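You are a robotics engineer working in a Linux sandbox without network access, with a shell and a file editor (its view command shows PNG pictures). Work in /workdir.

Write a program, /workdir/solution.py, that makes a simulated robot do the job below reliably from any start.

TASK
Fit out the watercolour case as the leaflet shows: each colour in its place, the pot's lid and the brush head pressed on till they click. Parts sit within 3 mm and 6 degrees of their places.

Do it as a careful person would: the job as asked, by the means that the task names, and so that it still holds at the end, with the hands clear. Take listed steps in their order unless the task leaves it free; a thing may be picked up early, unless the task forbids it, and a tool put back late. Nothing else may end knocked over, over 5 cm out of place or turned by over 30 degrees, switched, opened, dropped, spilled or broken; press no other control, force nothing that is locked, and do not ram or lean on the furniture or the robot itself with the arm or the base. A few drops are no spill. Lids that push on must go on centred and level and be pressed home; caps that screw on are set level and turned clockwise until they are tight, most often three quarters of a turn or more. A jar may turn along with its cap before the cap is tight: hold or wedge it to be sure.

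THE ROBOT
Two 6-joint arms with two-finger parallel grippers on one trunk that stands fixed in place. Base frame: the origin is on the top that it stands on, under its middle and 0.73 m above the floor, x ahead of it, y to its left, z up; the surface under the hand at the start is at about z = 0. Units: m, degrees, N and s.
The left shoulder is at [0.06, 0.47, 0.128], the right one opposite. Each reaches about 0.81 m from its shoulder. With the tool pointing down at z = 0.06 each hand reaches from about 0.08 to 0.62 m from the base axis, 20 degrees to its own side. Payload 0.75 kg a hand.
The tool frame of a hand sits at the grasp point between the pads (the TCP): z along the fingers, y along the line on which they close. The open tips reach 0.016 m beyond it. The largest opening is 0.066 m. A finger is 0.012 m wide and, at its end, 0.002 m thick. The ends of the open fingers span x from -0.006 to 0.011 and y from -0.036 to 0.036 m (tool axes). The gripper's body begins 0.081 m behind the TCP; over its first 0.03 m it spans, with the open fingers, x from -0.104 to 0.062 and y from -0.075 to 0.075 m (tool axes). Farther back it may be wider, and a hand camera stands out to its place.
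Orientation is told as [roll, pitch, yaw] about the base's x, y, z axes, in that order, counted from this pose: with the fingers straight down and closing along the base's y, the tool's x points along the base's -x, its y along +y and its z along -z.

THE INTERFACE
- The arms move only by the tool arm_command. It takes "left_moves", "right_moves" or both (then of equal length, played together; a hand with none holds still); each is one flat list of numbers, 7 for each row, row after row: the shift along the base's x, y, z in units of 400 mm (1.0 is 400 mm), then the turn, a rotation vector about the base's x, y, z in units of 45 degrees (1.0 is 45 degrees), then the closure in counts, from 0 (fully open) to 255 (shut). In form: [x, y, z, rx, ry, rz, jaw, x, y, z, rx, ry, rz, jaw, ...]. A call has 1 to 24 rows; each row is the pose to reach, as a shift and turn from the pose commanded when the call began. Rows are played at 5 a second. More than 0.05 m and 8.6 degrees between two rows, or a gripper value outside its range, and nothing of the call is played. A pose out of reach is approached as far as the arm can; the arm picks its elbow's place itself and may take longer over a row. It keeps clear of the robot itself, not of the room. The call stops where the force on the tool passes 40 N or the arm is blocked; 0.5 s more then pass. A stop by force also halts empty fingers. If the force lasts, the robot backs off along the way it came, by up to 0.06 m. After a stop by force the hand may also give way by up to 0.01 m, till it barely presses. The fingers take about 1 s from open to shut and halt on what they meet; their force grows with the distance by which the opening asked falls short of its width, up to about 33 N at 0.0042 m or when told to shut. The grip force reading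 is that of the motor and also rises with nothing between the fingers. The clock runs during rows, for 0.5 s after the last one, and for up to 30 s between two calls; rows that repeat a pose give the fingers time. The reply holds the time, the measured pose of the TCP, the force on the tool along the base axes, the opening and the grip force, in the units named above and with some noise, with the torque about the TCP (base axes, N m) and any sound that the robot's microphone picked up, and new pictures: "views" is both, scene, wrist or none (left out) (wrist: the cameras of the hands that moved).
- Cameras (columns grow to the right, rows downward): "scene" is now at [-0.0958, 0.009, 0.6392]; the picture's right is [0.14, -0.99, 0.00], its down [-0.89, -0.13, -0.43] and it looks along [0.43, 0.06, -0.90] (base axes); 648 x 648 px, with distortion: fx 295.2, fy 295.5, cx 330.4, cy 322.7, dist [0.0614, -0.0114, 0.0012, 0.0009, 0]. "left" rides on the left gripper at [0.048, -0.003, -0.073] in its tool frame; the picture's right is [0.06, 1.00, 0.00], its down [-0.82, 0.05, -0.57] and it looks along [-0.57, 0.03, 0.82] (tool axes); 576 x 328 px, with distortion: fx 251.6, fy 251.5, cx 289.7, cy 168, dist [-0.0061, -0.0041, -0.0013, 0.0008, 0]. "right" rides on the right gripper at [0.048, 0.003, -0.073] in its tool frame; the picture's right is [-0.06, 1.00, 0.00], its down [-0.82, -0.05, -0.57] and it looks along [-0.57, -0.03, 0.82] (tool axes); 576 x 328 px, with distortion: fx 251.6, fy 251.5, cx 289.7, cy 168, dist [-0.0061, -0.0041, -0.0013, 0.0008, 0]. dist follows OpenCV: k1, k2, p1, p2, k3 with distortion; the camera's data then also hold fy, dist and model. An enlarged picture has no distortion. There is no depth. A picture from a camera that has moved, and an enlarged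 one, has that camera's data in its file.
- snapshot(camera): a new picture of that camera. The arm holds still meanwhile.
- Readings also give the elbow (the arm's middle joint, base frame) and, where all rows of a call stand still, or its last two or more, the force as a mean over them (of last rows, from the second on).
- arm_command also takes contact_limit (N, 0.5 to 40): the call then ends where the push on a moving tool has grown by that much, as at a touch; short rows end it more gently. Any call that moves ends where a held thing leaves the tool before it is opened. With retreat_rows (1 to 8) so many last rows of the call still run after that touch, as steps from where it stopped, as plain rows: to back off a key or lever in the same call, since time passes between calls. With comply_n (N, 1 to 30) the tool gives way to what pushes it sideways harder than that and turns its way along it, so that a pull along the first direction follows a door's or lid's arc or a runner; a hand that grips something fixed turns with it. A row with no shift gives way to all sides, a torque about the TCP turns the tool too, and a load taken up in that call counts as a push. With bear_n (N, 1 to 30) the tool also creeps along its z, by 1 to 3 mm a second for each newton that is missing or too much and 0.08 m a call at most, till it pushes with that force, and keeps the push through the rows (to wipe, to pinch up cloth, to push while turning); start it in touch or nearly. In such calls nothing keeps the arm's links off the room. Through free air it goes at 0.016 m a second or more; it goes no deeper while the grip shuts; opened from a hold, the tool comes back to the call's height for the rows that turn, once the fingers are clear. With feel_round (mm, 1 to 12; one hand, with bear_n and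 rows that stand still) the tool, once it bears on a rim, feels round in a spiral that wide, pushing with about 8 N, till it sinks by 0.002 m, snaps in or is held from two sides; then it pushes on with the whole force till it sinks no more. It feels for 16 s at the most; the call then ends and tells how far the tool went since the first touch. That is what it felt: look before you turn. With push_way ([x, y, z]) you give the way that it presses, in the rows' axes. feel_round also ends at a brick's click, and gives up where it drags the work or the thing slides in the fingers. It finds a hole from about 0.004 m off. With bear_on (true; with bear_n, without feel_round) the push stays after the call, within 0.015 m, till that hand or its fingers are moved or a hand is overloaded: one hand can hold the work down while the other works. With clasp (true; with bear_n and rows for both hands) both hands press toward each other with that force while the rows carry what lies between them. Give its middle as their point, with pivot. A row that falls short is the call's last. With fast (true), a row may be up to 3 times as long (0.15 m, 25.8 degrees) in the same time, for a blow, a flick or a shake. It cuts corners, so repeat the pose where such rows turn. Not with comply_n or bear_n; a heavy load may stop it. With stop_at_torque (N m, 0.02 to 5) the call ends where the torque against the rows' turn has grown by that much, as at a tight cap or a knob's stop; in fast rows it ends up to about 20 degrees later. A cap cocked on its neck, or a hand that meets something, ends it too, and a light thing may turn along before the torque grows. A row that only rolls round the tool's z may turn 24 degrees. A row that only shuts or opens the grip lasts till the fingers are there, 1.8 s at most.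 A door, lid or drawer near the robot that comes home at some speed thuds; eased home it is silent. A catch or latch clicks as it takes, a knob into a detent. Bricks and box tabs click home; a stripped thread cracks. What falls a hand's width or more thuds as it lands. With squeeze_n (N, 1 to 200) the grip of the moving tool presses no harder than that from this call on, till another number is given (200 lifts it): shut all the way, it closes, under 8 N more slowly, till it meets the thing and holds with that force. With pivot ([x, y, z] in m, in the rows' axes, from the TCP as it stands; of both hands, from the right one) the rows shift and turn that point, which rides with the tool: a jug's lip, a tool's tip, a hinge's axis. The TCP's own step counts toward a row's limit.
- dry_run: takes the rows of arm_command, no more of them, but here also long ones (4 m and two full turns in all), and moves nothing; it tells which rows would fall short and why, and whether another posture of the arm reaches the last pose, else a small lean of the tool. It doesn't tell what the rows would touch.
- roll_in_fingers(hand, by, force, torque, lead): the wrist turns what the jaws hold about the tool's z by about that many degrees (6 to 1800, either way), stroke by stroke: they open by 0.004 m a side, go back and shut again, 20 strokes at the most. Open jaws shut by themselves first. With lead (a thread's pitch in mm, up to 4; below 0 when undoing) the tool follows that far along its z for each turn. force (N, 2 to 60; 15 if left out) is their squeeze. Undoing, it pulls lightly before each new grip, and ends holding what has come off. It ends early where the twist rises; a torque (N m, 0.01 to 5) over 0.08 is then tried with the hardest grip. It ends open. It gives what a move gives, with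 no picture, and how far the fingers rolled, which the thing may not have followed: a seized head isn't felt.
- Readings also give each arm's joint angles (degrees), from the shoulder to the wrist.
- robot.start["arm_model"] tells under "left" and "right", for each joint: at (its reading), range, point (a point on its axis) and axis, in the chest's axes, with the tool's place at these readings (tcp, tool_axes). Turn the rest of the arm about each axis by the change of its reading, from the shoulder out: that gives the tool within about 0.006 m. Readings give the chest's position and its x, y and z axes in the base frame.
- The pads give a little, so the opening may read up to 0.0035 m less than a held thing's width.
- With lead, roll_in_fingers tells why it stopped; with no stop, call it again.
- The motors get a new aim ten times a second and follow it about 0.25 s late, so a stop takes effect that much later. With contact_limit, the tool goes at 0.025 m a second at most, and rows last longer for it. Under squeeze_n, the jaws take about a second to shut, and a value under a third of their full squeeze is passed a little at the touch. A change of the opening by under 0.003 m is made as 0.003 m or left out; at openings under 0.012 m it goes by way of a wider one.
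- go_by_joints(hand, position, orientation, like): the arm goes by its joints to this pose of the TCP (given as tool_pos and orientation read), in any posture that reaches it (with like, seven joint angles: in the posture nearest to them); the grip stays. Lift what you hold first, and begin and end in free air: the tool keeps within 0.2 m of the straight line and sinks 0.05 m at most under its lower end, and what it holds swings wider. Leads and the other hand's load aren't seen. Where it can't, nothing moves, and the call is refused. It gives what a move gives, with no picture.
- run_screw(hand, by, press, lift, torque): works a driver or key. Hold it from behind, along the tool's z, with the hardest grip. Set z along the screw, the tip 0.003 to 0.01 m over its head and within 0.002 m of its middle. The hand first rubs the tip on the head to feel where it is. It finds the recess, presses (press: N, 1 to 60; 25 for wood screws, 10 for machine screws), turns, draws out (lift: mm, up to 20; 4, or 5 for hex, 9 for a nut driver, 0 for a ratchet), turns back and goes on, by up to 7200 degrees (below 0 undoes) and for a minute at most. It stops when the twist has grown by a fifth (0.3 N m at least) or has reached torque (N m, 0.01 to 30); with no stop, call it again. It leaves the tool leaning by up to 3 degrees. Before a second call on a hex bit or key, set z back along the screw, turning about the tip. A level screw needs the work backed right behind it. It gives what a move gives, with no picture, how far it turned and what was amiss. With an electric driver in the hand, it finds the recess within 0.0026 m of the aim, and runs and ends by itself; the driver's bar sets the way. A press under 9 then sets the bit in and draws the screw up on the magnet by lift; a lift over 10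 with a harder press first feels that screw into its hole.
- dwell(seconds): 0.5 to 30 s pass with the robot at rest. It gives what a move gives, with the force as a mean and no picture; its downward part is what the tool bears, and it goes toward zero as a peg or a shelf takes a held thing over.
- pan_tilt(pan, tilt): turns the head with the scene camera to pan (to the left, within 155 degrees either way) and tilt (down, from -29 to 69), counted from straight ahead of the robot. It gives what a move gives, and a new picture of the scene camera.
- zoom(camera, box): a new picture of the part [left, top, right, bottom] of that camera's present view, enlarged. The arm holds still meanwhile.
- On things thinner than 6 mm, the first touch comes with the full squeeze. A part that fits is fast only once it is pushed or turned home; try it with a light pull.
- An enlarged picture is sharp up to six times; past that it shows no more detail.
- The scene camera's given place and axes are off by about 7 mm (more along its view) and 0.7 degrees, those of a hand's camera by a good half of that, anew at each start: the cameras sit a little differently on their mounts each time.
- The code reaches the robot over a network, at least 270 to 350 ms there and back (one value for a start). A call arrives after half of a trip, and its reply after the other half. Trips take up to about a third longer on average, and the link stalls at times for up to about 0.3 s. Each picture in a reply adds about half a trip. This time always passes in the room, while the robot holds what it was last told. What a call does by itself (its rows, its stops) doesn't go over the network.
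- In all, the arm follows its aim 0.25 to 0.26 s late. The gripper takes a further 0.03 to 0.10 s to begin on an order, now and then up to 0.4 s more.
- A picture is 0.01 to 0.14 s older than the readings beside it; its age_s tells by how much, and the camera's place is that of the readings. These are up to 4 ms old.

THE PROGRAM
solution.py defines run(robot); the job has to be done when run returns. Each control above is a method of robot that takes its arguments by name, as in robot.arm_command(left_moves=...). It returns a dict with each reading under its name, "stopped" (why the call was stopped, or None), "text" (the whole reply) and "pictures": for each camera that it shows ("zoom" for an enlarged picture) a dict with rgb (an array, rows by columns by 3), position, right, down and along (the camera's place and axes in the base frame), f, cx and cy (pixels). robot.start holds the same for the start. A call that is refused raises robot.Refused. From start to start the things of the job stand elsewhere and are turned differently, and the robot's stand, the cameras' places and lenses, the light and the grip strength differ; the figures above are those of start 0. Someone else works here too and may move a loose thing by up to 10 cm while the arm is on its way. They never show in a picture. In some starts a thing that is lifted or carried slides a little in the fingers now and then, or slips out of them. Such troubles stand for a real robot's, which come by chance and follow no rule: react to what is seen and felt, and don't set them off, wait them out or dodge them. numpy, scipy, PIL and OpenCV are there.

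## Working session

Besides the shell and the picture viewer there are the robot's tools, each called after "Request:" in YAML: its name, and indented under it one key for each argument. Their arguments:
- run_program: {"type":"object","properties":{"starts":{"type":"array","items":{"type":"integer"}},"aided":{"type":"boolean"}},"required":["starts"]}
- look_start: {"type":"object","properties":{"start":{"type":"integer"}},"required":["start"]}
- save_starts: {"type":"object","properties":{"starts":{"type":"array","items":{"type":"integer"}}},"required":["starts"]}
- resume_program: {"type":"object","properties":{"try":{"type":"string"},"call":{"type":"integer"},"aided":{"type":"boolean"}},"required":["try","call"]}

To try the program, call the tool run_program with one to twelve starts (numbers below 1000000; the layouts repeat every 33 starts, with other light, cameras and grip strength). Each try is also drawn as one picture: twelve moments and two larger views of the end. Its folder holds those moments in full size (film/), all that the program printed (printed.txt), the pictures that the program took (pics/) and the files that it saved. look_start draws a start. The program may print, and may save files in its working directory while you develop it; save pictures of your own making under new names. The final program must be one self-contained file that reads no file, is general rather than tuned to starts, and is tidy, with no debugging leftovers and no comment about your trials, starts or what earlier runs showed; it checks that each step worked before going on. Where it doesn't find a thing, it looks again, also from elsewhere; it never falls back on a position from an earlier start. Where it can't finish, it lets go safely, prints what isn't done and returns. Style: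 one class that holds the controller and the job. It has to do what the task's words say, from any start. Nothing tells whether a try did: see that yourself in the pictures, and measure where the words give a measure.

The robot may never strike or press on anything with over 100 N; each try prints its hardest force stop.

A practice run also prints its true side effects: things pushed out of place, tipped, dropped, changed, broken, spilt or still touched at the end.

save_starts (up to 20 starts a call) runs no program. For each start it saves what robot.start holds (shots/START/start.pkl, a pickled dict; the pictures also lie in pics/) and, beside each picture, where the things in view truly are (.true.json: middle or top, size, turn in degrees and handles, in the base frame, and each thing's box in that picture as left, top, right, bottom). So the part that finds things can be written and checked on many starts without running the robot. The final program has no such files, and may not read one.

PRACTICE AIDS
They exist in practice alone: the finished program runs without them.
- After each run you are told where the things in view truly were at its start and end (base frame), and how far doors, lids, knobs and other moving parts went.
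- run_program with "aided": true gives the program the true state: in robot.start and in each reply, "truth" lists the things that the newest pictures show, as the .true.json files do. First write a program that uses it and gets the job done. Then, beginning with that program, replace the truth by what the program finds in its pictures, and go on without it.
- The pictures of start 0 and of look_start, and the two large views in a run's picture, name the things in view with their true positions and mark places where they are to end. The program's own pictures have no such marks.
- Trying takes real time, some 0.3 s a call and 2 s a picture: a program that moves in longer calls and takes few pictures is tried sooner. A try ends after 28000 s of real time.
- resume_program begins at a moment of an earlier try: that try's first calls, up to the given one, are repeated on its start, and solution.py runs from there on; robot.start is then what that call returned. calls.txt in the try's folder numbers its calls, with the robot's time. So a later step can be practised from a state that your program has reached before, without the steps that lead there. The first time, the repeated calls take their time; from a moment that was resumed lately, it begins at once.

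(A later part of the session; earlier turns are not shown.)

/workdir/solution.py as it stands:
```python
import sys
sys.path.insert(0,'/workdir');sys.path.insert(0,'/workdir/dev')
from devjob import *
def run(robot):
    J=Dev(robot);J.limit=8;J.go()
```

```bash
cd /workdir; cat src/f_detect.py src/d_gripper.py
```

```text
    # ------------------------------------------------------------ finding parts

    def supports(self):
        return [self.board, self.case] + [place.thing for place in self.places
                                          if place.thing and place.shape is CARRIER]

    def ground(self, points, margin=0.0):
        """Height of the table, the board, the case or a fitted carrier under these points."""
        height = np.zeros(points.shape[:-1])
        for thing in self.supports():
            local = spin(inverse(thing.pose), points - thing.pose[:3, 3])
            over = (np.abs(local[..., :2]) < thing.shape.half[:2] + margin).all(-1)
            height[over] = thing.pose[2, 3] + thing.shape.half[2]
        return height

    def balance(self, view, camera):
        """Works out how white looks in a view, from the table, the board and the case."""
        pixels = grid(*[np.linspace(5, size - 5, 20) for size in view.free.shape[::-1]])
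        eye, pixels = view.pose[:3, 3], pixels[in_sight(view, pixels)]
        rays = spin(view.pose, np.column_stack([(pixels - view.centre) / view.f, np.ones(len(pixels))]))
        low, high = (eye + rays * (level - eye[2]) / rays[:, 2:] for level in (12, 39))
        height = np.where(self.ground(high) > 20, self.ground(high), self.ground(low))
        colours = np.array([np.ones(3), SLATE, WOOD, np.ones(3)])[np.digitize(height, (6, 20, 41))]
        ratios = sample(view.smooth, pixels) / colours + 1e-3
        on_table = (np.abs(carry(inverse(self.case.pose), low)[:, :2]) < (200, 460)).all(1)
        ratios = ratios[on_table] if on_table.sum() > 60 else ratios
        cast = self.casts.setdefault(camera, np.median(ratios / ratios.mean(1, keepdims=True), 0))
        level = ratios.mean(1)
        plain = np.argsort((ratios / cast).std(1) / level)[:len(level) * 2 // 3]
        view.white = cast * np.percentile(level[plain], 70)
        rim = carry(self.board.pose, grid((-1, 1), (-1, 1), [1])[[0, 1, 3, 2, 0]] * BOARD.half)
        for a, b in zip(rim, rim[1:]):
            points = np.linspace(a, b, 80)
            points = points[(points - view.pose[:3, 3]) @ view.pose[:3, 2] > 40]
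            cv2.polylines(view.free, [project(view, points).round().astype(np.int32)], False, 0, 6)
        return view

    def vacant_seats(self, model):
        return [self.seat(place) for place in self.places
                if place.shape is model and place.base.thing and not place.thing]

    def settle(self, view, thing):
        """Slides a thing along its line of sight to where it rests best; returns the misfit."""
        place = thing.pose[:3, 3]
        ray = place - view.pose[:3, 3]
        hull = spin(thing.pose, thing.shape.hull)
        lows = np.arange(0, 96.0)
        places = place + np.outer((lows - hull[:, 2].min() - place[2]) / ray[2], ray)
        points = places[:, None] + hull
        sunk = (self.ground(points, -2) - points[..., 2]).max(1).clip(0)
        flat = lies_flat(thing.pose)
        if flat:
            misfit = sunk + (lows - self.ground(places, 1)).clip(0)
        else:
            clear = points[..., 2] - self.ground(points, 2)
            raised = hull[:, 2] > hull[:, 2].min() + 8
            misfit = sunk + clear.min(1).clip(0) + 0.6 * clear[:, raised].min(1).clip(0)
        for seat in self.vacant_seats(thing.shape):
            away = np.linalg.norm(places - seat[:3, 3] - (0 if flat else 3) * Z, axis=1)
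            misfit = np.where(away < (2 if flat else 4), away / 20 - 0.2, misfit)
        thing.pose = rigid(thing.pose[:3, :3], places[np.argmin(misfit - 0.001 * lows)])
        return misfit.min()

    def candidates(self, view, model, centre, extent):
        """Spots at which the picture may show this model, each with a merit and some rough poses."""
        cell = 3.0 if model is CARRIER else 2.0
        poses = attitudes(model, cell)
        upright = poses[:, 2, 2] > 0.999
        blocks = int(np.ceil(extent * max(model.half[2], 7) / view.pose[2, 3] / cell / 0.9))
        spots = []
        for offset in grid(*[(np.arange(blocks) * 2 + 1 - blocks) * extent / blocks] * 2):
            middle = np.r_[centre[:2] + offset, model.half[2]]
            middle[2] += max(8, self.ground(middle[None])[0] - 4)
            scores, shifts = search(view, model.edges, shift(middle) @ poses, shift(middle),
                                    extent / blocks + cell, cell)
            scores[upright] *= 1.1
            best = scores.max(0)
            for i, j in np.argwhere((best == cv2.dilate(best, np.ones((7, 7)))) & (best > 0.36)):
                near = np.s_[max(i - 3, 0):i + 4, max(j - 3, 0):j + 4]
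                local = scores[(slice(None), *near)].reshape(len(poses), -1)
                top = np.r_[np.argmax(local.max(1) * upright), np.argsort(-local.max(1))[:32]]
                rough = shift(middle + shifts[near].reshape(-1, 3)[local[top].argmax(1)]) @ poses[top]
                merit = local[top].max(1) * colour_fit(view, model, rough)
                chosen = np.unique(np.r_[0, 1 + np.argsort(-merit[1:])[:5]])
                spots.append(SimpleNamespace(view=view, merit=merit.max(), place=rough[merit.argmax(), :3, 3],
                                             poses=rough[chosen[merit[chosen] > 0.7 * merit.max()]]))
        return [spot for spot in spots if spot.merit > 0.25]

    def examine(self, view, model, pose, others, extent=3):
        """Refines a rough pose, and rates (.score) how well the picture shows the model there."""
        thing = SimpleNamespace(shape=model, pose=pose, view=view, looks=0)
        scale = pixels_per_mm(view, pose[:3, 3])
        if lies_flat(pose):
            prior, turns = leeway((5, 5, 1), (0.7, 0.7, 10)), grid([0], [0], (-6, -3, 0, 3, 6))
        else:
            step = min(5, 100 / model.half.max())
            prior, turns = leeway((5, 5, 1.5), 10), step * grid(*[range(-2, 3)] * 3)
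        self.settle(view, thing)
        thing.pose = matches(view, thing, extent, turns, others=others)[0]
        fit(view, [(thing, prior)], others, reaches=(round(1.5 + scale), 3, 2))
        misfit = self.settle(view, thing)
        fit(view, [(thing, prior)], others, reaches=(round(2.2 + scale / 3), 3, 2, 2))
        thing.paints = paint_misfits(view, thing, others) if model is PAN else 0
        colour = colour_fit(view, model, thing.pose[None], others)[0]
        thing.score = (thing.match * colour * min(1, thing.share + 0.3) - 0.03 * misfit
                       + 0.06 * (pose[2, 2] > 0.999) - 0.04 * (pose[2, 2] < -0.1)
                       - 0.15 * self.may_be_twin(model, thing.pose[:3, 3]))
        return thing

    def off_limits(self, place):
        """Whether a place lies off the table, in the leaflet or among the neighbour's work."""
        across = carry(inverse(self.case.pose), place[None])[0, 1]
        _, y, z = carry(inverse(self.leaflet.pose), place[None])[0]
        return not -428 < across < 505 or (abs(y) < LEAFLET.half[1] and z < LEAFLET.half[2] + 3)

    def may_be_cell(self, pan):
        """Whether a pan may be just an empty cell of a carrier, which looks grey or unpainted."""
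        colourless = min(pan.paints.max(1).min(), pan.paints[:, list(PAINTS).index("grey")].min()) < 0.7
        expected = any(thing.shape is PAN and apart(thing.pose, pan.pose) < 15 for thing in self.earlier)
        return colourless and not expected and self.ground(pan.pose[None, :3, 3], 8)[0] > 41

    def may_be_twin(self, model, place):
        """Whether a carrier seen at a place may be just the one that is fitted below it."""
        return model is CARRIER and self.ground(place[None], 8)[0] > 41

    def overlaps(self, view, place, things):
        """Whether, in a view, one of these things takes up a place."""
        eye, supports = view.pose[:3, 3], self.supports()
        loose = [thing for thing in things if all(thing is not support for support in supports)]
        return (covered(place[None] + 10 * unit(place - eye), eye, loose)[0]
                or any(np.linalg.norm(thing.pose[:3, 3] - place) < 10 for thing in loose))

    def detect(self, spots, model, count, others):
        """The things of this model at these spots that don't overlap any other, the best first.

        Spots that have been examined give way to others, and so do those where a hand found nothing.
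        """
        examined, kept, spots = [], [], list(spots)
        missed = [pose for shape, pose in self.missed if shape is model]

        def count_near(place, poses):
            return sum(np.linalg.norm(pose[:3, 3] - place) < 0.6 * model.half.max() + 5 for pose in poses)

        def promise(spot):
            repeats = count_near(spot.place, [thing.pose for thing in examined] + missed)
            return spot.merit * 0.9 ** (repeats + 3 * self.may_be_twin(model, spot.place))

        while spots:
            sure = [thing for thing in examined if thing.score > model.sure]
            if len(examined) > 4 * count + 3 or (len(sure) >= count and len(examined) > count + 1):
                break
            spot = spots.pop(np.argmax([promise(spot) for spot in spots]))
            if self.off_limits(spot.place) or self.overlaps(spot.view, spot.place, others + sure):
                continue
            thing = best_of(self.examine(spot.view, model, pose, others) for pose in spot.poses)
            variants = lookalikes(model, thing.pose) + [levelled(thing.pose)] * (not lies_flat(thing.pose))
            thing = best_of([thing] + [self.examine(spot.view, model, pose, others) for pose in variants])
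            if count_near(thing.pose[:3, 3], missed) > 2 or (model is PAN and self.may_be_cell(thing)):
                thing.score *= 0.5
            examined.append(thing)
        for thing in sorted(examined, key=lambda thing: -thing.score):
            if thing.score > 0.3 and not self.overlaps(thing.view, thing.pose[:3, 3], others + kept):
                kept.append(thing)
        return kept

    def missing(self, model):
        """How many things of this model are still to be found."""
        wanted = max(1, sum(place.shape is model for place in self.places))
        return wanted - sum(thing.shape is model for thing in self.things)

    def collect(self, tiles, extent):
        """Adds the missing things that these (view, centre) pairs show; returns the doubtful ones.

        A tipped thing is harder to see: it counts as found if it is likely from two sides.
        """
        doubtful = []
        for model in [model for model in PARTS if self.missing(model)]:
            spots = [spot for view, centre in tiles
                     for spot in self.candidates(view, model, centre, extent)]
            for thing in self.detect(spots, model, self.missing(model), self.things):
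                twice = thing.pose[2, 2] < 0.99 and any(
                    other.shape is model and is_likely(other) and apart(other.pose, thing.pose) < 5
                    for other in self.doubts)
                if thing.score + 0.12 * twice > model.sure and self.missing(model):
                    self.things.append(thing)
                else:
                    doubtful.append(thing)
        self.doubts += doubtful
        return sorted(doubtful, key=lambda thing: -thing.score)

    def view_from_side(self, point, distance):
        """Aims a hand camera at a point, from a side that the scene camera misses; returns its arm."""
        away, choices = unit((point - self.scene_pose[:3, 3]) * [1, 1, 0]), []
        for arm in self.arms:
            tools = self.viewpoints(arm, point, distance)
            sides = unit((tools @ arm.mount)[:, :3, 3] - point) @ away
            costs = self.strain(arm, tools) + 8 * np.abs(sides - 0.4) + self.random.uniform(0, 3, len(tools))
            choices += zip(costs, [arm] * len(tools), tools)
        _, arm, tool = min(choices, key=lambda choice: choice[0], default=(None,) * 3)
        if arm:
            self.make_room(arm)
            self.grip(arm, FULL_OPENING)
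            self.travel(arm, tool)
        return arm

    def inspect(self, point, distance, follow_up=True):
        """Looks for the missing things around a point, and more closely at what is likely."""
        arm = self.view_from_side(point, distance)
        if arm:
            view = self.hand_view(arm, point + 0.45 * distance * grid((-1, 1), (-1, 1), [0]))
            for doubt in self.collect([(self.balance(view, arm.name), point)], 0.35 * distance)[:2]:
                if follow_up and is_likely(doubt) and self.missing(doubt.shape):
                    self.inspect(doubt.pose[:3, 3], 0.8 * distance, False)

    def scan(self, x, extent, ys):
        """Searches two rows of squares, x before and behind the case's middle, with the scene camera."""
        tiles = [(self.balance(self.scene_view(centre, (extent + 30, extent + 30, 0)), "scene"), centre)
                 for centre in carry(self.case.pose, grid((-x, x), ys, [-11]))]
        return self.collect(tiles, extent)

    def survey(self):
        """Finds the loose parts with the scene camera; the hands' cameras settle what is doubtful."""
        self.make_room(None)
        self.follow_case()
        self.earlier, self.doubts = self.loose(), []
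        self.things = [self.board, self.case] + [place.thing for place in self.places if place.thing]
        doubtful = self.scan(135, 135, (-300, -30, 240, 430))
        if any(self.missing(place.shape) for place in self.places):
            doubtful += self.scan(320, 70, (-350, -210, -70, 70, 210, 350))
        for hint in self.earlier + sorted(doubtful, key=lambda thing: -thing.score)[:12]:
            point = hint.pose[:3, 3]
            taken = any(apart(thing.pose, hint.pose) < 12 for thing in self.things)
            if hint.shape is not STAND and self.missing(hint.shape) and not taken:
                self.inspect(point, 260 if hint.shape is CARRIER else 190)

    def look_around(self, place):
        """Searches the whole work area with the hands' cameras for the part that belongs in a place."""
        spots = grid((-230, -115, 0, 115, 230), np.arange(460, -400, -120), [-11])
        spots[:, :2] += self.random.uniform(-25, 25, 2)
        side = 1 if place.shape is PAN else -1
        for point in carry(self.case.pose, spots[np.argsort(-side * spots[:, 1], kind="stable")]):
            self.inspect(point, 240)
            if self.choose(place):
                return
        self.missed = []
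        raise RuntimeError("the %s is not to be found" % place.name)


# ---------------------------------------------------------------- the gripper
# The tool frame used here lies between the fingertips: z along the fingers, y across them.

TIPS = shift((4.4, 0, 16.1))
DOWN = np.diag([-1.0, 1, -1, 1])
FULL_OPENING = 66.0
BASE_ROOM = 22
TIME_LIMIT = 9000
STIFFNESS = 1000 * np.array([330, 330, 240, 60, 60, 60])
POSTURE = DEG * np.array([[-135, -95, 28, -125, 12, -166], [135, 62, 165, 125, 120, 166]])


def finger_corners(opening, depth):
    """Corners of both fingers' cross-sections this far behind the tips."""
    xs = -5 - 0.36 * min(depth, 55), 5 + 0.194 * depth
    ys = opening / 2 - 0.1 + 0.1 * depth, opening / 2 + 1.5 + 0.45 * min(depth, 65)
    return np.array([[[x, side * y, -depth] for x in xs for y in ys] for side in (1, -1)])


def finger_shape(opening):
    """The fingers' edges that the hand camera sees."""
    edges = []
    for tip, root in zip(finger_corners(opening, 0), finger_corners(opening, 28)):
        edges += [line(tip[0], tip[2], 6, (X, X))]
        edges += [line(tip[i], root[i], 12, (X, X)) for i in (0, 2, 3)]
    return shape("fingers", (0, 0, 0), edges)


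def gripper_points(opening):
    """Points on the fingers, the camera and the body, each with the room it needs (4th column)."""
    sections = np.vstack([finger_corners(opening, depth)
                          for depth in (0, 4, 8, 13, 19, 26, 35, 46, 60, 78)])
    points = np.vstack([
        sections.reshape(-1, 3), (sections[:, :2] + sections[:, 2:]).reshape(-1, 3) / 2,
        grid((30, 44, 58), (-22, 0, 22), [-87]),
        grid(np.linspace(-108, 58, 10), np.linspace(-75, 75, 9), [-97]),
        grid((-108, -25, 58), (-75, 0, 75), (-135, -180)), grid((-45, 45), (-45, 45), [-250])])
    return np.column_stack([points, np.minimum(-0.08 * points[:, 2], 12)])


def room_to_base(links, q):
    """About how much nearer the robot lets a hand come to its own arm's base."""
    spots = carry(forward(links, q) @ TIPS, np.array([[0, 34, -33], [0, -34, -33], [-13, 0, -150]]))
    base = links.shoulder * [1, 1, 0] + 20 * Z
    return (np.linalg.norm(spots - base, axis=-1) - [139, 139, 203]).min(-1)


def grasps(model):
    """Poses of the tool in a model's frame, with the width held and a cost for each.

    Tall things are best held with a lean that lets the hand camera see their side, flat things
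    so that it looks down on them. The righting grasps can set a thing upright from its side.
    """
    sides = [0] if model.is_round else np.flatnonzero(model.half < FULL_OPENING / 2 - 5)
    found, tallness = [], min(max(model.half[2] / model.half[0] - 0.5, 0) * 2, 4)
    for side, way, angle, short in grid(sides, (1, -1), np.arange(0, 360, 7.5), (0, 2)):
        across = way * np.eye(3)[int(side)]
        towards = spin(turn(across, DEG * angle), -Z if side < 2 else X)
        axes = np.column_stack([np.cross(across, towards), across, towards])
        if way > 0 or not model.is_round:
            found.append((rigid(axes, model.grip * Z - short * towards), 2 * model.half[int(side)],
                          0.4 * short + 1.5 * (model is BLOCK and side == 0)
                          + tallness * np.clip(1 + axes[2, 0] / 0.37, 0, 1.5)
                          + (4 - tallness) * np.clip(-3 * axes[2, 0] - 1, 0, 1)))
    poses, widths, costs = map(np.array, zip(*found))
    floor = solid((999, 999, 100), shift(-(50 + model.half[2]) * Z))
    righting = (np.abs(poses[:, 2, 2] + 0.7) < 0.12) & (clearance(poses, gripper_points(40), [floor]) > 0.3)
    return SimpleNamespace(poses=poses, widths=widths, costs=costs, righting=righting)


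def dodges(model):
    """Ways to a thing in a tight spot, the cheapest first: penalty, offset along it, degrees askew.

    Fingers that come askew turn the thing straight as they close, unless they span its length.
    """
    offsets = range(-50, 51, 25) if model is CARRIER else [0]
    ways = grid(offsets, min(12, 600 / model.half.max()) * np.arange(-3, 4))
    return sorted((6 * way.any() + np.abs(way) @ [1 / 12, 1 / 6], *way) for way in ways)


def symmetries(model, step=15):
    return turn(Z, DEG * np.arange(0, 360, step if model.is_round else 180))


def nearest_twin(model, pose, like):
    """Of the poses in which a model looks the same as at pose, the one nearest to like."""
    twins = pose @ symmetries(model, 0.25)
    return twins[(twins * like)[:, :3, :3].sum((1, 2)).argmax()]


def lookalikes(model, pose):
    """Other poses that a model at this pose is easily mistaken for."""
    if model is CARRIER:
        return [*pose @ shift(np.outer((1, -1), CELL_PITCH * X))]
    if model is HANDLE and abs(pose[2, 2]) < 0.5:
        return [*pose @ all_pairs(shift(np.outer(range(-24, 25, 6), Z)), turn(X, (0, np.pi)))]
    return []


def cocked(place, seat, steepness=1):
    """Poses in which a thing stands on the floor of its seat with one side left on the rim."""
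    ways = turn(Z, np.arange(6) * np.pi / 3)[:, :3, 0]
    leans = steepness * np.minimum(place.depth / (2 * np.abs(ways) @ place.shape.half), 10 * DEG)
    return seat @ shift(1.5 * ways + min(place.depth / 2, 3.5) * Z) @ turn(np.cross(ways, Z), leans)


def solid(size, pose, is_round=False):
    """An obstacle."""
    return SimpleNamespace(shape=SimpleNamespace(half=np.array(size) / 2, is_round=is_round), pose=pose)


def clearance(poses, points, obstacles):
    """For each pose, the least room that its points have to spare (40 mm at the most)."""
    room = np.full(len(poses), 40.0)
    world = carry(poses, points[:, :3]).astype(np.float32)
    low, high = world.min(1) - 52, world.max(1) + 52
    for obstacle in obstacles:
        place, half = obstacle.pose[:3, 3], obstacle.shape.half
        extent = np.abs(obstacle.pose[:3, :3]) @ half
        near = ((low < place + extent) & (high > place - extent)).all(1)
        local = np.abs((world[near] - place) @ obstacle.pose[:3, :3])
        if obstacle.shape.is_round:
            local, half = np.dstack([np.hypot(local[..., 0], local[..., 1]), local[..., 2]]), half[1:]
        beyond = local - half
        distance = np.sqrt((beyond.clip(0) ** 2).sum(2)) + np.minimum(beyond.max(2), 0)
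        room[near] = np.minimum(room[near], (distance - points[:, 3]).min(1, initial=40))
    return room
```

```bash
cd /workdir; cp solution.py dev/sol_dev_last.py; cp main.py solution.py; cp -r src dev/src_052; cp main.py dev/sol_052.py; python3 -c "import solution; print('ok')"
```

```text
ok
```

Request:
run_program:
  starts: [28,29,30,31,32,140,151,158]

```text
start 28: the program ran to its end; ended at 1452 s after 753 calls; force stops 0; side effects: none; picture: runs/052_start28/film.png
truly, at the start (base frame, m): pan carrier middle [0.607, -0.243, 0.006], turned -132.0 degrees; pan carrier middle [0.405, -0.183, 0.018], turned -90.0 degrees; yellow paint pan middle [0.201, 0.088, 0.019], turned -73.0 degrees; orange paint pan middle [0.224, 0.338, 0.019], turned 80.0 degrees; red paint pan middle [0.435, 0.376, 0.019], turned 177.0 degrees; pink paint pan middle [0.178, 0.245, 0.007], turned -171.0 degrees; purple paint pan middle [0.462, 0.52, 0.007], turned 71.0 degrees; blue paint pan middle [0.5, 0.267, 0.019], turned 29.0 degrees; teal paint pan middle [0.214, 0.291, 0.019], turned 117.0 degrees; green paint pan middle [0.519, 0.509, 0.007], turned 167.0 degrees; beige paint pan middle [0.537, 0.331, 0.007], turned -7.0 degrees; brown paint pan middle [0.278, 0.292, 0.019], turned 41.0 degrees; grey paint pan middle [0.348, 0.331, 0.019], turned 54.0 degrees; black paint pan middle [0.189, 0.169, 0.014], turned -53.0 degrees; mixing dish middle [0.186, -0.083, 0.016], turned 77.0 degrees; blotting block middle [0.297, -0.215, 0.023], turned -5.0 degrees
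truly, at the end (base frame, m): pan carrier middle [0.356, 0.121, 0.039], turned -90.0 degrees; pan carrier middle [0.416, 0.122, 0.039], turned -90.0 degrees; yellow paint pan middle [0.416, 0.187, 0.047], turned -90.0 degrees; orange paint pan middle [0.416, 0.16, 0.047], turned 90.0 degrees; red paint pan middle [0.416, 0.135, 0.047], turned 90.0 degrees; pink paint pan middle [0.416, 0.108, 0.047], turned -90.0 degrees; purple paint pan middle [0.416, 0.083, 0.047], turned 90.0 degrees; blue paint pan middle [0.416, 0.057, 0.047], turned -90.0 degrees; teal paint pan middle [0.356, 0.186, 0.047], turned 90.0 degrees; green paint pan middle [0.356, 0.161, 0.047], turned 90.0 degrees; beige paint pan middle [0.356, 0.134, 0.047], turned -91.0 degrees; brown paint pan middle [0.356, 0.109, 0.047], turned -90.0 degrees; grey paint pan middle [0.357, 0.082, 0.047], turned -90.0 degrees; black paint pan middle [0.356, 0.057, 0.047], turned 90.0 degrees; mixing dish middle [0.299, 0.171, 0.04], turned 34.0 degrees; blotting block middle [0.298, 0.095, 0.041], turned 90.0 degrees
Trying again: the pan is not where it was
The case is fitted out.

start 29: the program ran to its end; ended at 1588 s after 828 calls; force stops 0; side effects: none; picture: runs/052_start29/film.png
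truly, at the start (base frame, m): pan carrier middle [0.518, -0.192, 0.018], turned -30.0 degrees; pan carrier middle [0.405, -0.133, 0.018], turned -90.0 degrees; yellow paint pan middle [0.306, 0.354, 0.019], turned -163.0 degrees; orange paint pan middle [0.349, 0.586, 0.007], turned 70.0 degrees; red paint pan middle [0.213, 0.273, 0.019], turned 160.0 degrees; pink paint pan middle [0.285, 0.578, 0.007], turned -160.0 degrees; purple paint pan middle [0.343, 0.446, 0.019], turned 21.0 degrees; blue paint pan middle [0.208, 0.431, 0.019], turned -61.0 degrees; teal paint pan middle [0.502, 0.275, 0.019], turned -35.0 degrees; green paint pan middle [0.475, 0.385, 0.019], turned -91.0 degrees; beige paint pan middle [0.457, 0.54, 0.019], turned 116.0 degrees; brown paint pan middle [0.279, 0.464, 0.019], turned 98.0 degrees; grey paint pan middle [0.371, 0.512, 0.019], turned 25.0 degrees; black paint pan middle [0.2, 0.554, 0.013], turned -138.0 degrees; mixing dish middle [0.168, -0.149, 0.009], turned -177.0 degrees; blotting block middle [0.498, 0.149, 0.023], turned 61.0 degrees
truly, at the end (base frame, m): pan carrier middle [0.417, 0.17, 0.039], turned 90.0 degrees; pan carrier middle [0.357, 0.171, 0.039], turned -90.0 degrees; yellow paint pan middle [0.417, 0.235, 0.047], turned 90.0 degrees; orange paint pan middle [0.417, 0.209, 0.047], turned -90.0 degrees; red paint pan middle [0.417, 0.183, 0.047], turned 90.0 degrees; pink paint pan middle [0.417, 0.157, 0.047], turned 90.0 degrees; purple paint pan middle [0.417, 0.131, 0.047], turned -90.0 degrees; blue paint pan middle [0.417, 0.105, 0.047], turned 90.0 degrees; teal paint pan middle [0.358, 0.236, 0.047], turned 90.0 degrees; green paint pan middle [0.358, 0.21, 0.047], turned -90.0 degrees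; beige paint pan middle [0.358, 0.184, 0.047], turned 90.0 degrees; brown paint pan middle [0.358, 0.158, 0.047], turned 90.0 degrees; grey paint pan middle [0.357, 0.132, 0.047], turned -90.0 degrees; black paint pan middle [0.358, 0.106, 0.047], turned 90.0 degrees; mixing dish middle [0.299, 0.221, 0.04], turned 88.0 degrees; blotting block middle [0.3, 0.146, 0.041], turned 90.0 degrees
Trying again: stopped in row 6 (right hand): the held thing left the tool; the commanded pose is now the measured one
The case is fitted out.

start 30: the program ran to its end; ended at 2853 s after 1440 calls; force stops 0; side effects: none; picture: runs/052_start30/film.png
truly, at the start (base frame, m): pan carrier middle [0.533, -0.101, 0.016], turned 176.0 degrees; pan carrier middle [0.405, -0.083, 0.018], turned -90.0 degrees; yellow paint pan middle [0.215, 0.432, 0.019], turned 99.0 degrees; orange paint pan middle [0.518, 0.525, 0.019], turned -95.0 degrees; red paint pan middle [0.305, 0.455, 0.019], turned 149.0 degrees; pink paint pan middle [0.18, 0.577, 0.01], turned -62.0 degrees; purple paint pan middle [0.291, 0.348, 0.019], turned 30.0 degrees; blue paint pan middle [0.262, 0.519, 0.019], turned 44.0 degrees; teal paint pan middle [0.218, 0.341, 0.019], turned 65.0 degrees; green paint pan middle [0.177, 0.129, 0.01], turned -5.0 degrees; beige paint pan middle [0.366, 0.622, 0.007], turned 175.0 degrees; brown paint pan middle [0.281, 0.639, 0.007], turned 42.0 degrees; grey paint pan middle [0.541, 0.203, 0.01], turned -179.0 degrees; black paint pan middle [0.347, 0.355, 0.019], turned 93.0 degrees; mixing dish middle [0.176, 0.013, 0.015], turned 166.0 degrees; blotting block middle [0.235, -0.077, 0.023], turned -179.0 degrees
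truly, at the end (base frame, m): pan carrier middle [0.358, 0.221, 0.039], turned -90.0 degrees; pan carrier middle [0.417, 0.221, 0.039], turned -90.0 degrees; yellow paint pan middle [0.417, 0.286, 0.047], turned 90.0 degrees; orange paint pan middle [0.417, 0.26, 0.047], turned -90.0 degrees; red paint pan middle [0.417, 0.234, 0.047], turned 90.0 degrees; pink paint pan middle [0.417, 0.208, 0.047], turned -90.0 degrees; purple paint pan middle [0.417, 0.182, 0.047], turned 90.0 degrees; blue paint pan middle [0.417, 0.156, 0.047], turned -90.0 degrees; teal paint pan middle [0.358, 0.285, 0.047], turned 90.0 degrees; green paint pan middle [0.358, 0.259, 0.047], turned -90.0 degrees; beige paint pan middle [0.358, 0.234, 0.047], turned 90.0 degrees; brown paint pan middle [0.358, 0.208, 0.047], turned -90.0 degrees; grey paint pan middle [0.359, 0.181, 0.047], turned -90.0 degrees; black paint pan middle [0.358, 0.156, 0.047], turned 90.0 degrees; mixing dish middle [0.3, 0.27, 0.04], turned 132.0 degrees; blotting block middle [0.3, 0.195, 0.041], turned -90.0 degrees
Trying again: the pan is not where it was
Trying again: the pan is not where it was
Trying again: the pan is not where it was
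Trying again: the grey pan is not to be found
Trying again: the grey pan is not to be found
Trying again: stopped in row 6 (left hand): the held thing left the tool; the commanded pose is now the measured one
The case is fitted out.

start 31: the program ran to its end; ended at 1614 s after 901 calls; force stops 0; side effects: none; picture: runs/052_start31/film.png
truly, at the start (base frame, m): pan carrier middle [0.492, -0.197, 0.018], turned -70.0 degrees; pan carrier middle [0.405, -0.183, 0.018], turned -90.0 degrees; yellow paint pan middle [0.344, 0.383, 0.019], turned 81.0 degrees; orange paint pan middle [0.538, 0.24, 0.01], turned 4.0 degrees; red paint pan middle [0.404, 0.399, 0.019], turned -143.0 degrees; pink paint pan middle [0.452, 0.276, 0.019], turned 5.0 degrees; purple paint pan middle [0.459, 0.524, 0.007], turned -12.0 degrees; blue paint pan middle [0.318, 0.518, 0.007], turned 24.0 degrees; teal paint pan middle [0.224, 0.306, 0.019], turned 132.0 degrees; green paint pan middle [0.362, 0.468, 0.019], turned -104.0 degrees; beige paint pan middle [0.152, 0.325, 0.007], turned 75.0 degrees; brown paint pan middle [0.373, 0.524, 0.007], turned 65.0 degrees; grey paint pan middle [0.194, 0.425, 0.016], turned 135.0 degrees; black paint pan middle [0.558, 0.355, 0.007], turned -146.0 degrees; mixing dish middle [0.195, -0.29, 0.02], turned -164.0 degrees; blotting block middle [0.175, 0.116, 0.016], turned -59.0 degrees
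truly, at the end (base frame, m): pan carrier middle [0.357, 0.12, 0.039], turned 90.0 degrees; pan carrier middle [0.418, 0.12, 0.039], turned -90.0 degrees; yellow paint pan middle [0.418, 0.185, 0.047], turned 90.0 degrees; orange paint pan middle [0.417, 0.158, 0.047], turned -90.0 degrees; red paint pan middle [0.417, 0.133, 0.047], turned 90.0 degrees; pink paint pan middle [0.418, 0.107, 0.047], turned -89.0 degrees; purple paint pan middle [0.418, 0.081, 0.047], turned -90.0 degrees; blue paint pan middle [0.418, 0.055, 0.047], turned 91.0 degrees; teal paint pan middle [0.358, 0.185, 0.047], turned 90.0 degrees; green paint pan middle [0.358, 0.159, 0.047], turned 90.0 degrees; beige paint pan middle [0.357, 0.133, 0.047], turned -90.0 degrees; brown paint pan middle [0.358, 0.107, 0.047], turned -90.0 degrees; grey paint pan middle [0.358, 0.081, 0.047], turned -90.0 degrees; black paint pan middle [0.357, 0.055, 0.047], turned 90.0 degrees; mixing dish middle [0.299, 0.169, 0.04], turned 58.0 degrees; blotting block middle [0.301, 0.093, 0.041], turned -90.0 degrees
The case is fitted out.

start 32: the program ran to its end; ended at 1533 s after 847 calls; force stops 0; side effects: none; picture: runs/052_start32/film.png
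truly, at the start (base frame, m): pan carrier middle [0.475, -0.133, 0.018], turned -90.0 degrees; pan carrier middle [0.405, -0.133, 0.018], turned -90.0 degrees; yellow paint pan middle [0.325, 0.308, 0.019], turned -36.0 degrees; orange paint pan middle [0.218, 0.271, 0.019], turned -137.0 degrees; red paint pan middle [0.212, 0.451, 0.019], turned -134.0 degrees; pink paint pan middle [0.272, 0.43, 0.019], turned -66.0 degrees; purple paint pan middle [0.203, 0.373, 0.019], turned -79.0 degrees; blue paint pan middle [0.158, 0.391, 0.007], turned -180.0 degrees; teal paint pan middle [0.468, 0.313, 0.019], turned 35.0 degrees; green paint pan middle [0.488, 0.164, 0.019], turned 35.0 degrees; beige paint pan middle [0.508, 0.447, 0.019], turned 118.0 degrees; brown paint pan middle [0.459, 0.445, 0.019], turned 85.0 degrees; grey paint pan middle [0.541, 0.385, 0.007], turned -88.0 degrees; black paint pan middle [0.22, 0.156, 0.019], turned -123.0 degrees; mixing dish middle [0.32, -0.171, 0.021], turned -96.0 degrees; blotting block middle [0.193, 0.042, 0.021], turned -127.0 degrees
truly, at the end (base frame, m): pan carrier middle [0.357, 0.17, 0.039], turned -90.0 degrees; pan carrier middle [0.418, 0.17, 0.039], turned 90.0 degrees; yellow paint pan middle [0.418, 0.235, 0.047], turned -90.0 degrees; orange paint pan middle [0.418, 0.209, 0.047], turned -90.0 degrees; red paint pan middle [0.418, 0.183, 0.047], turned -90.0 degrees; pink paint pan middle [0.418, 0.157, 0.047], turned 90.0 degrees; purple paint pan middle [0.418, 0.13, 0.047], turned 90.0 degrees; blue paint pan middle [0.418, 0.104, 0.047], turned 90.0 degrees; teal paint pan middle [0.357, 0.235, 0.047], turned 90.0 degrees; green paint pan middle [0.357, 0.21, 0.047], turned 90.0 degrees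; beige paint pan middle [0.357, 0.184, 0.047], turned 90.0 degrees; brown paint pan middle [0.357, 0.158, 0.047], turned -90.0 degrees; grey paint pan middle [0.357, 0.131, 0.047], turned 90.0 degrees; black paint pan middle [0.357, 0.105, 0.047], turned -90.0 degrees; mixing dish middle [0.3, 0.22, 0.04], turned 72.0 degrees; blotting block middle [0.3, 0.144, 0.041], turned 90.0 degrees
The case is fitted out.

start 140: the program ran to its end; ended at 1514 s after 800 calls; force stops 0; side effects: none; picture: runs/052_start140/film.png
truly, at the start (base frame, m): pan carrier middle [0.569, -0.148, 0.014], turned 25.0 degrees; pan carrier middle [0.405, -0.133, 0.018], turned -90.0 degrees; yellow paint pan middle [0.38, 0.384, 0.019], turned -112.0 degrees; orange paint pan middle [0.509, 0.197, 0.019], turned 163.0 degrees; red paint pan middle [0.445, 0.376, 0.019], turned -97.0 degrees; pink paint pan middle [0.201, 0.268, 0.019], turned 75.0 degrees; purple paint pan middle [0.158, 0.012, 0.007], turned 158.0 degrees; blue paint pan middle [0.431, 0.58, 0.007], turned 151.0 degrees; teal paint pan middle [0.231, 0.414, 0.019], turned 40.0 degrees; green paint pan middle [0.28, 0.573, 0.007], turned -88.0 degrees; beige paint pan middle [0.217, 0.459, 0.019], turned 107.0 degrees; brown paint pan middle [0.457, 0.455, 0.019], turned -51.0 degrees; grey paint pan middle [0.545, 0.488, 0.007], turned 89.0 degrees; black paint pan middle [0.492, 0.384, 0.019], turned 29.0 degrees; mixing dish middle [0.336, -0.172, 0.021], turned 127.0 degrees; blotting block middle [0.185, 0.143, 0.019], turned 153.0 degrees
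truly, at the end (base frame, m): pan carrier middle [0.358, 0.171, 0.039], turned 90.0 degrees; pan carrier middle [0.417, 0.171, 0.039], turned 90.0 degrees; yellow paint pan middle [0.417, 0.236, 0.047], turned 90.0 degrees; orange paint pan middle [0.418, 0.21, 0.047], turned 90.0 degrees; red paint pan middle [0.417, 0.184, 0.047], turned -90.0 degrees; pink paint pan middle [0.417, 0.158, 0.047], turned 90.0 degrees; purple paint pan middle [0.417, 0.132, 0.047], turned 90.0 degrees; blue paint pan middle [0.417, 0.106, 0.047], turned 90.0 degrees; teal paint pan middle [0.358, 0.235, 0.047], turned 90.0 degrees; green paint pan middle [0.358, 0.21, 0.047], turned 90.0 degrees; beige paint pan middle [0.358, 0.184, 0.047], turned 90.0 degrees; brown paint pan middle [0.358, 0.157, 0.047], turned -90.0 degrees; grey paint pan middle [0.358, 0.132, 0.047], turned -90.0 degrees; black paint pan middle [0.359, 0.106, 0.047], turned 90.0 degrees; mixing dish middle [0.3, 0.22, 0.04], turned -63.0 degrees; blotting block middle [0.301, 0.144, 0.041], turned 90.0 degrees
The case is fitted out.

start 151: the program ran to its end; ended at 1715 s after 933 calls; force stops 0; side effects: none; picture: runs/052_start151/film.png
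truly, at the start (base frame, m): pan carrier middle [0.555, -0.266, 0.014], turned -31.0 degrees; pan carrier middle [0.405, -0.233, 0.018], turned -90.0 degrees; yellow paint pan middle [0.504, 0.059, 0.019], turned 116.0 degrees; orange paint pan middle [0.557, 0.292, 0.007], turned 47.0 degrees; red paint pan middle [0.154, 0.23, 0.007], turned -64.0 degrees; pink paint pan middle [0.204, 0.215, 0.019], turned 112.0 degrees; purple paint pan middle [0.296, 0.428, 0.019], turned 89.0 degrees; blue paint pan middle [0.236, 0.487, 0.007], turned 131.0 degrees; teal paint pan middle [0.269, 0.379, 0.019], turned 115.0 degrees; green paint pan middle [0.203, 0.171, 0.019], turned -62.0 degrees; beige paint pan middle [0.237, 0.082, 0.019], turned 5.0 degrees; brown paint pan middle [0.492, 0.284, 0.019], turned 8.0 degrees; grey paint pan middle [0.328, 0.472, 0.007], turned -124.0 degrees; black paint pan middle [0.216, 0.409, 0.019], turned 114.0 degrees; mixing dish middle [0.168, -0.073, 0.009], turned -168.0 degrees; blotting block middle [0.257, -0.208, 0.023], turned -4.0 degrees
truly, at the end (base frame, m): pan carrier middle [0.356, 0.072, 0.039], turned 90.0 degrees; pan carrier middle [0.416, 0.072, 0.039], turned 90.0 degrees; yellow paint pan middle [0.416, 0.137, 0.047], turned 90.0 degrees; orange paint pan middle [0.416, 0.111, 0.047], turned -90.0 degrees; red paint pan middle [0.416, 0.085, 0.047], turned 90.0 degrees; pink paint pan middle [0.416, 0.059, 0.047], turned 90.0 degrees; purple paint pan middle [0.416, 0.033, 0.047], turned -90.0 degrees; blue paint pan middle [0.415, 0.008, 0.047], turned -90.0 degrees; teal paint pan middle [0.357, 0.137, 0.047], turned 90.0 degrees; green paint pan middle [0.357, 0.111, 0.047], turned -90.0 degrees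; beige paint pan middle [0.357, 0.085, 0.047], turned -90.0 degrees; brown paint pan middle [0.357, 0.059, 0.047], turned -90.0 degrees; grey paint pan middle [0.357, 0.033, 0.047], turned -90.0 degrees; black paint pan middle [0.356, 0.007, 0.047], turned -90.0 degrees; mixing dish middle [0.298, 0.122, 0.04], turned -174.0 degrees; blotting block middle [0.299, 0.045, 0.041], turned -90.0 degrees
The case is fitted out.

start 158: the program ran to its end; ended at 1553 s after 799 calls; force stops 0; side effects: none; picture: runs/052_start158/film.png
truly, at the start (base frame, m): pan carrier middle [0.125, -0.024, 0.006], turned -115.0 degrees; pan carrier middle [0.41, -0.053, 0.018], turned 176.0 degrees; yellow paint pan middle [0.177, 0.411, 0.007], turned 116.0 degrees; orange paint pan middle [0.157, 0.278, 0.007], turned -18.0 degrees; red paint pan middle [0.184, 0.23, 0.007], turned -7.0 degrees; pink paint pan middle [0.477, 0.443, 0.019], turned -61.0 degrees; purple paint pan middle [0.539, 0.483, 0.007], turned -140.0 degrees; blue paint pan middle [0.46, 0.562, 0.007], turned -19.0 degrees; teal paint pan middle [0.193, 0.343, 0.015], turned 138.0 degrees; green paint pan middle [0.527, 0.526, 0.015], turned 85.0 degrees; beige paint pan middle [0.209, 0.137, 0.019], turned 23.0 degrees; brown paint pan middle [0.518, 0.349, 0.019], turned 136.0 degrees; grey paint pan middle [0.412, 0.38, 0.019], turned -4.0 degrees; black paint pan middle [0.298, 0.535, 0.019], turned -179.0 degrees; mixing dish middle [0.525, -0.183, 0.019], turned 151.0 degrees; blotting block middle [0.265, -0.066, 0.023], turned 20.0 degrees
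truly, at the end (base frame, m): pan carrier middle [0.358, 0.171, 0.039], turned -90.0 degrees; pan carrier middle [0.417, 0.171, 0.039], turned 90.0 degrees; yellow paint pan middle [0.417, 0.235, 0.047], turned -90.0 degrees; orange paint pan middle [0.417, 0.209, 0.047], turned -90.0 degrees; red paint pan middle [0.417, 0.184, 0.047], turned 90.0 degrees; pink paint pan middle [0.418, 0.157, 0.047], turned -90.0 degrees; purple paint pan middle [0.417, 0.132, 0.047], turned 90.0 degrees; blue paint pan middle [0.417, 0.106, 0.047], turned -90.0 degrees; teal paint pan middle [0.358, 0.235, 0.047], turned -90.0 degrees; green paint pan middle [0.358, 0.21, 0.047], turned 90.0 degrees; beige paint pan middle [0.358, 0.183, 0.047], turned -90.0 degrees; brown paint pan middle [0.358, 0.158, 0.047], turned -90.0 degrees; grey paint pan middle [0.358, 0.132, 0.047], turned -90.0 degrees; black paint pan middle [0.357, 0.106, 0.047], turned 90.0 degrees; mixing dish middle [0.3, 0.22, 0.04], turned -125.0 degrees; blotting block middle [0.301, 0.145, 0.041], turned 90.0 degrees
The case is fitted out.
```

```bash
cd /workdir/dev; cat endpics.py; ls ../runs/052_start28 ../runs/052_start28/film; python3 endpics.py 052_start28 052_start29 052_start30 052_start31 052_start32 052_start140 052_start151 052_start158; cmp ../main.py ../solution.py && echo same
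```

```text
"""Montage of the closing scene zooms of runs."""
import sys,glob,json,cv2,os,numpy as np
from plot import sheet
ims=[]
for r in sorted(sum([glob.glob(f'/workdir/runs/{p}*') for p in sys.argv[1:]],[])):
    F=sorted(glob.glob(r+'/pics/*_zoom.json'),key=lambda f:int(os.path.basename(f).split('_')[0]))
    S=[f for f in F[-60:] if json.load(open(f))['position'][2]>0.55]
    im=cv2.resize(cv2.imread(S[-3][:-4]+'png'),(440,440),interpolation=cv2.INTER_AREA)
    cv2.putText(im,os.path.basename(r),(5,15),0,.5,(0,0,255));ims.append(im)
sheet(ims,4)
../runs/052_start28:
calls.txt
film
film.png
pics
printed.txt
solution.py

../runs/052_start28/film:
00_0s.png
01_42s.png
02_91s.png
03_164s.png
04_230s.png
05_328s.png
06_508s.png
07_696s.png
08_907s.png
09_1066s.png
10_1245s.png
11_1452s.png
same
```

View /tmp/a.png

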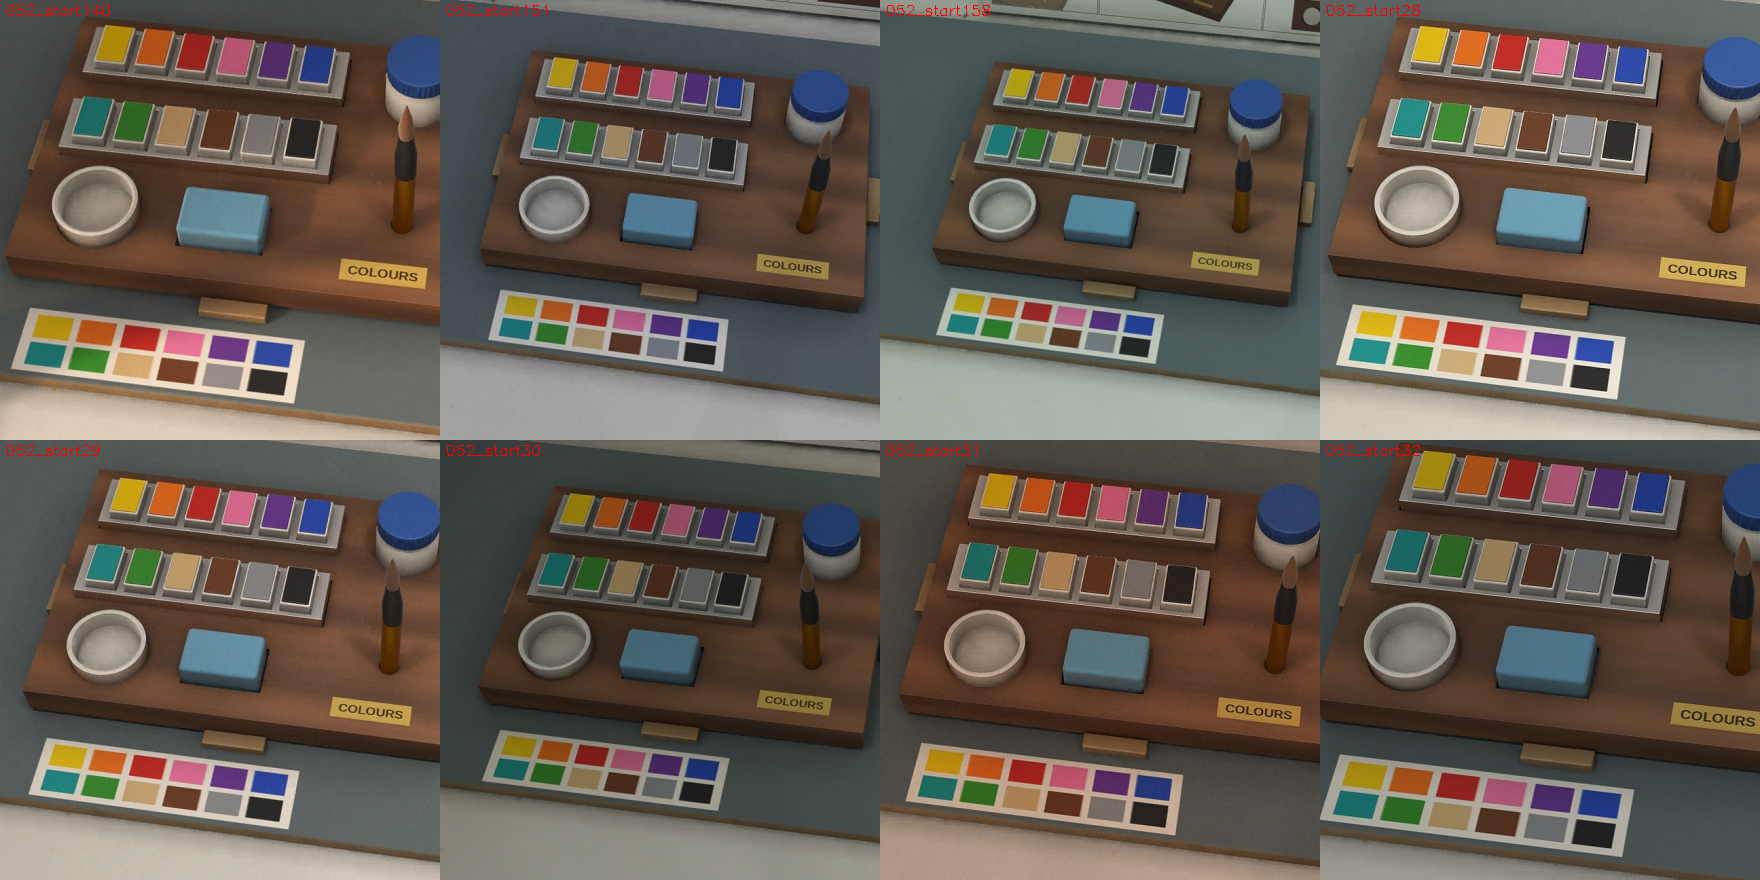

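View /workdir/runs/052_start30/film.png

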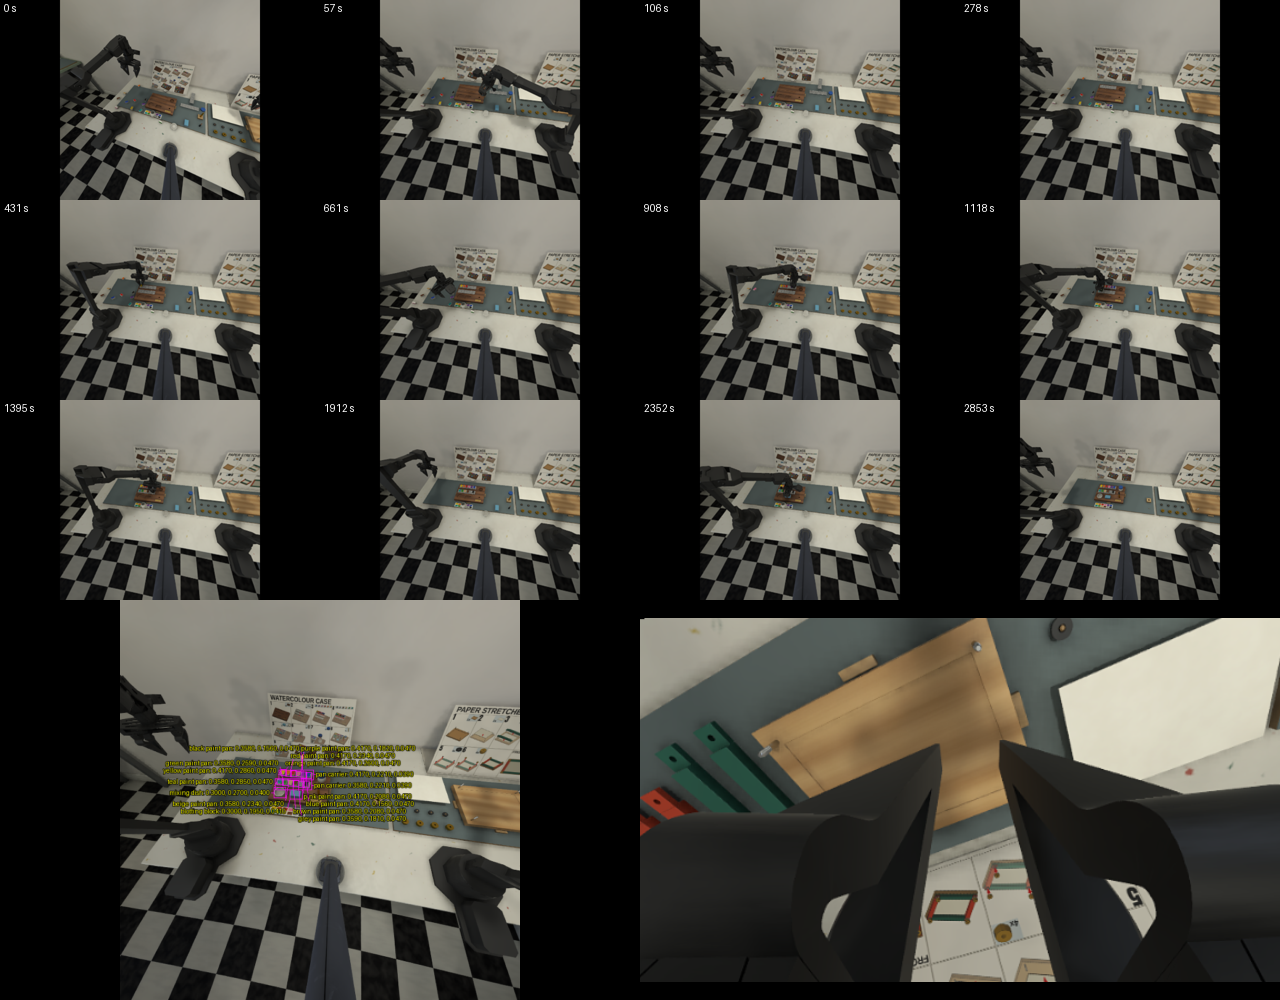

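```bash
cd /workdir/runs; head -5 052_start30/calls.txt | cut -c1-250; for r in 052_*; do echo $r $(grep -ciE "click|snap" $r/calls.txt) $(grep -ciE "thud" $r/calls.txt); done; grep -nE "left the tool|stopped" 052_start30/calls.txt 052_start29/calls.txt | cut -c1-250; ls 052_start30/pics | wc -l; ls 052_start30/pics | head -12; cat ../dev/s.py; ls ../dev
```

```text
1 2.5 s arm_command
2 4.8 s arm_command
3 6.3 s pan_tilt
4 6.8 s zoom
5 7.4 s zoom
052_start140 0 0
052_start151 0 0
052_start158 0 0
052_start28 0 0
052_start29 0 0
052_start30 0 0
052_start31 0 0
052_start32 0 0
1006
000_left.json
000_left.png
000_right.json
000_right.png
000_scene.json
000_scene.png
003_scene.json
003_scene.png
004_zoom.json
004_zoom.png
005_zoom.json
005_zoom.png
import sys,glob,cv2,os
sys.path.insert(0,'/workdir/dev')
from plot import sheet
run=sorted(glob.glob('/workdir/runs/'+sys.argv[1]+'*'))[0];F=[]
for a in sys.argv[4:]:F+=sorted(glob.glob(f'{run}/dbg/*{a}*.png'))
sc=float(sys.argv[3]);print([os.path.basename(f) for f in F])
sheet([cv2.resize(cv2.imread(f),None,fx=sc,fy=sc,interpolation=cv2.INTER_AREA) for f in F],int(sys.argv[2]))
__pycache__
an1.py
an2.py
an3.py
an4.py
an5.py
an6.py
armfit.py
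armfit2.py
ba.py
body.py
cal0.pkl
cal0.py
cal1.pkl
cal1.py
casefit.py
col1.py
col2.py
data.py
det1.py
det2.py
det3.py
det4.py
det5.py
devjob.py
dry1.py
dry2.py
dry3.py
ed.py
endpics.py
exp1.py
fing2.py
fing3.py
fingfit.py
geo.py
gr.py
gr2.py
kin.py
l.sh
lay.py
layouts.pkl
main_036.py
main_043.py
mc.py
mc2.py
mc3.py
o1.py
off.py
old_main.py
partfit.py
partfit2.py
plan1.py
plot.py
pmap.py
prof.py
reg.py
s.py
scene0.pkl
scenefit.py
scn.py
shp.py
sol_037.py
sol_044.py
sol_052.py
sol_carriers.py
sol_dev.py
sol_dev_last.py
src_044
src_050
src_052
st.py
sv.py
t1.py
t10.py
t11.py
t12.py
t13.py
t14.py
t15.py
t16.py
t17.py
t18.py
t19.py
t2.py
t20.py
t21.py
t22.py
t23.py
t24.py
t25.py
t26.py
t27.py
t28.py
t29.py
t3.py
t30.py
t31.py
t32.py
t33.py
t34.py
t35.py
t36.py
t4.py
t5.py
t6.py
t7.py
t8.py
t9.py
vis.py
wb.py
wb2.py
```

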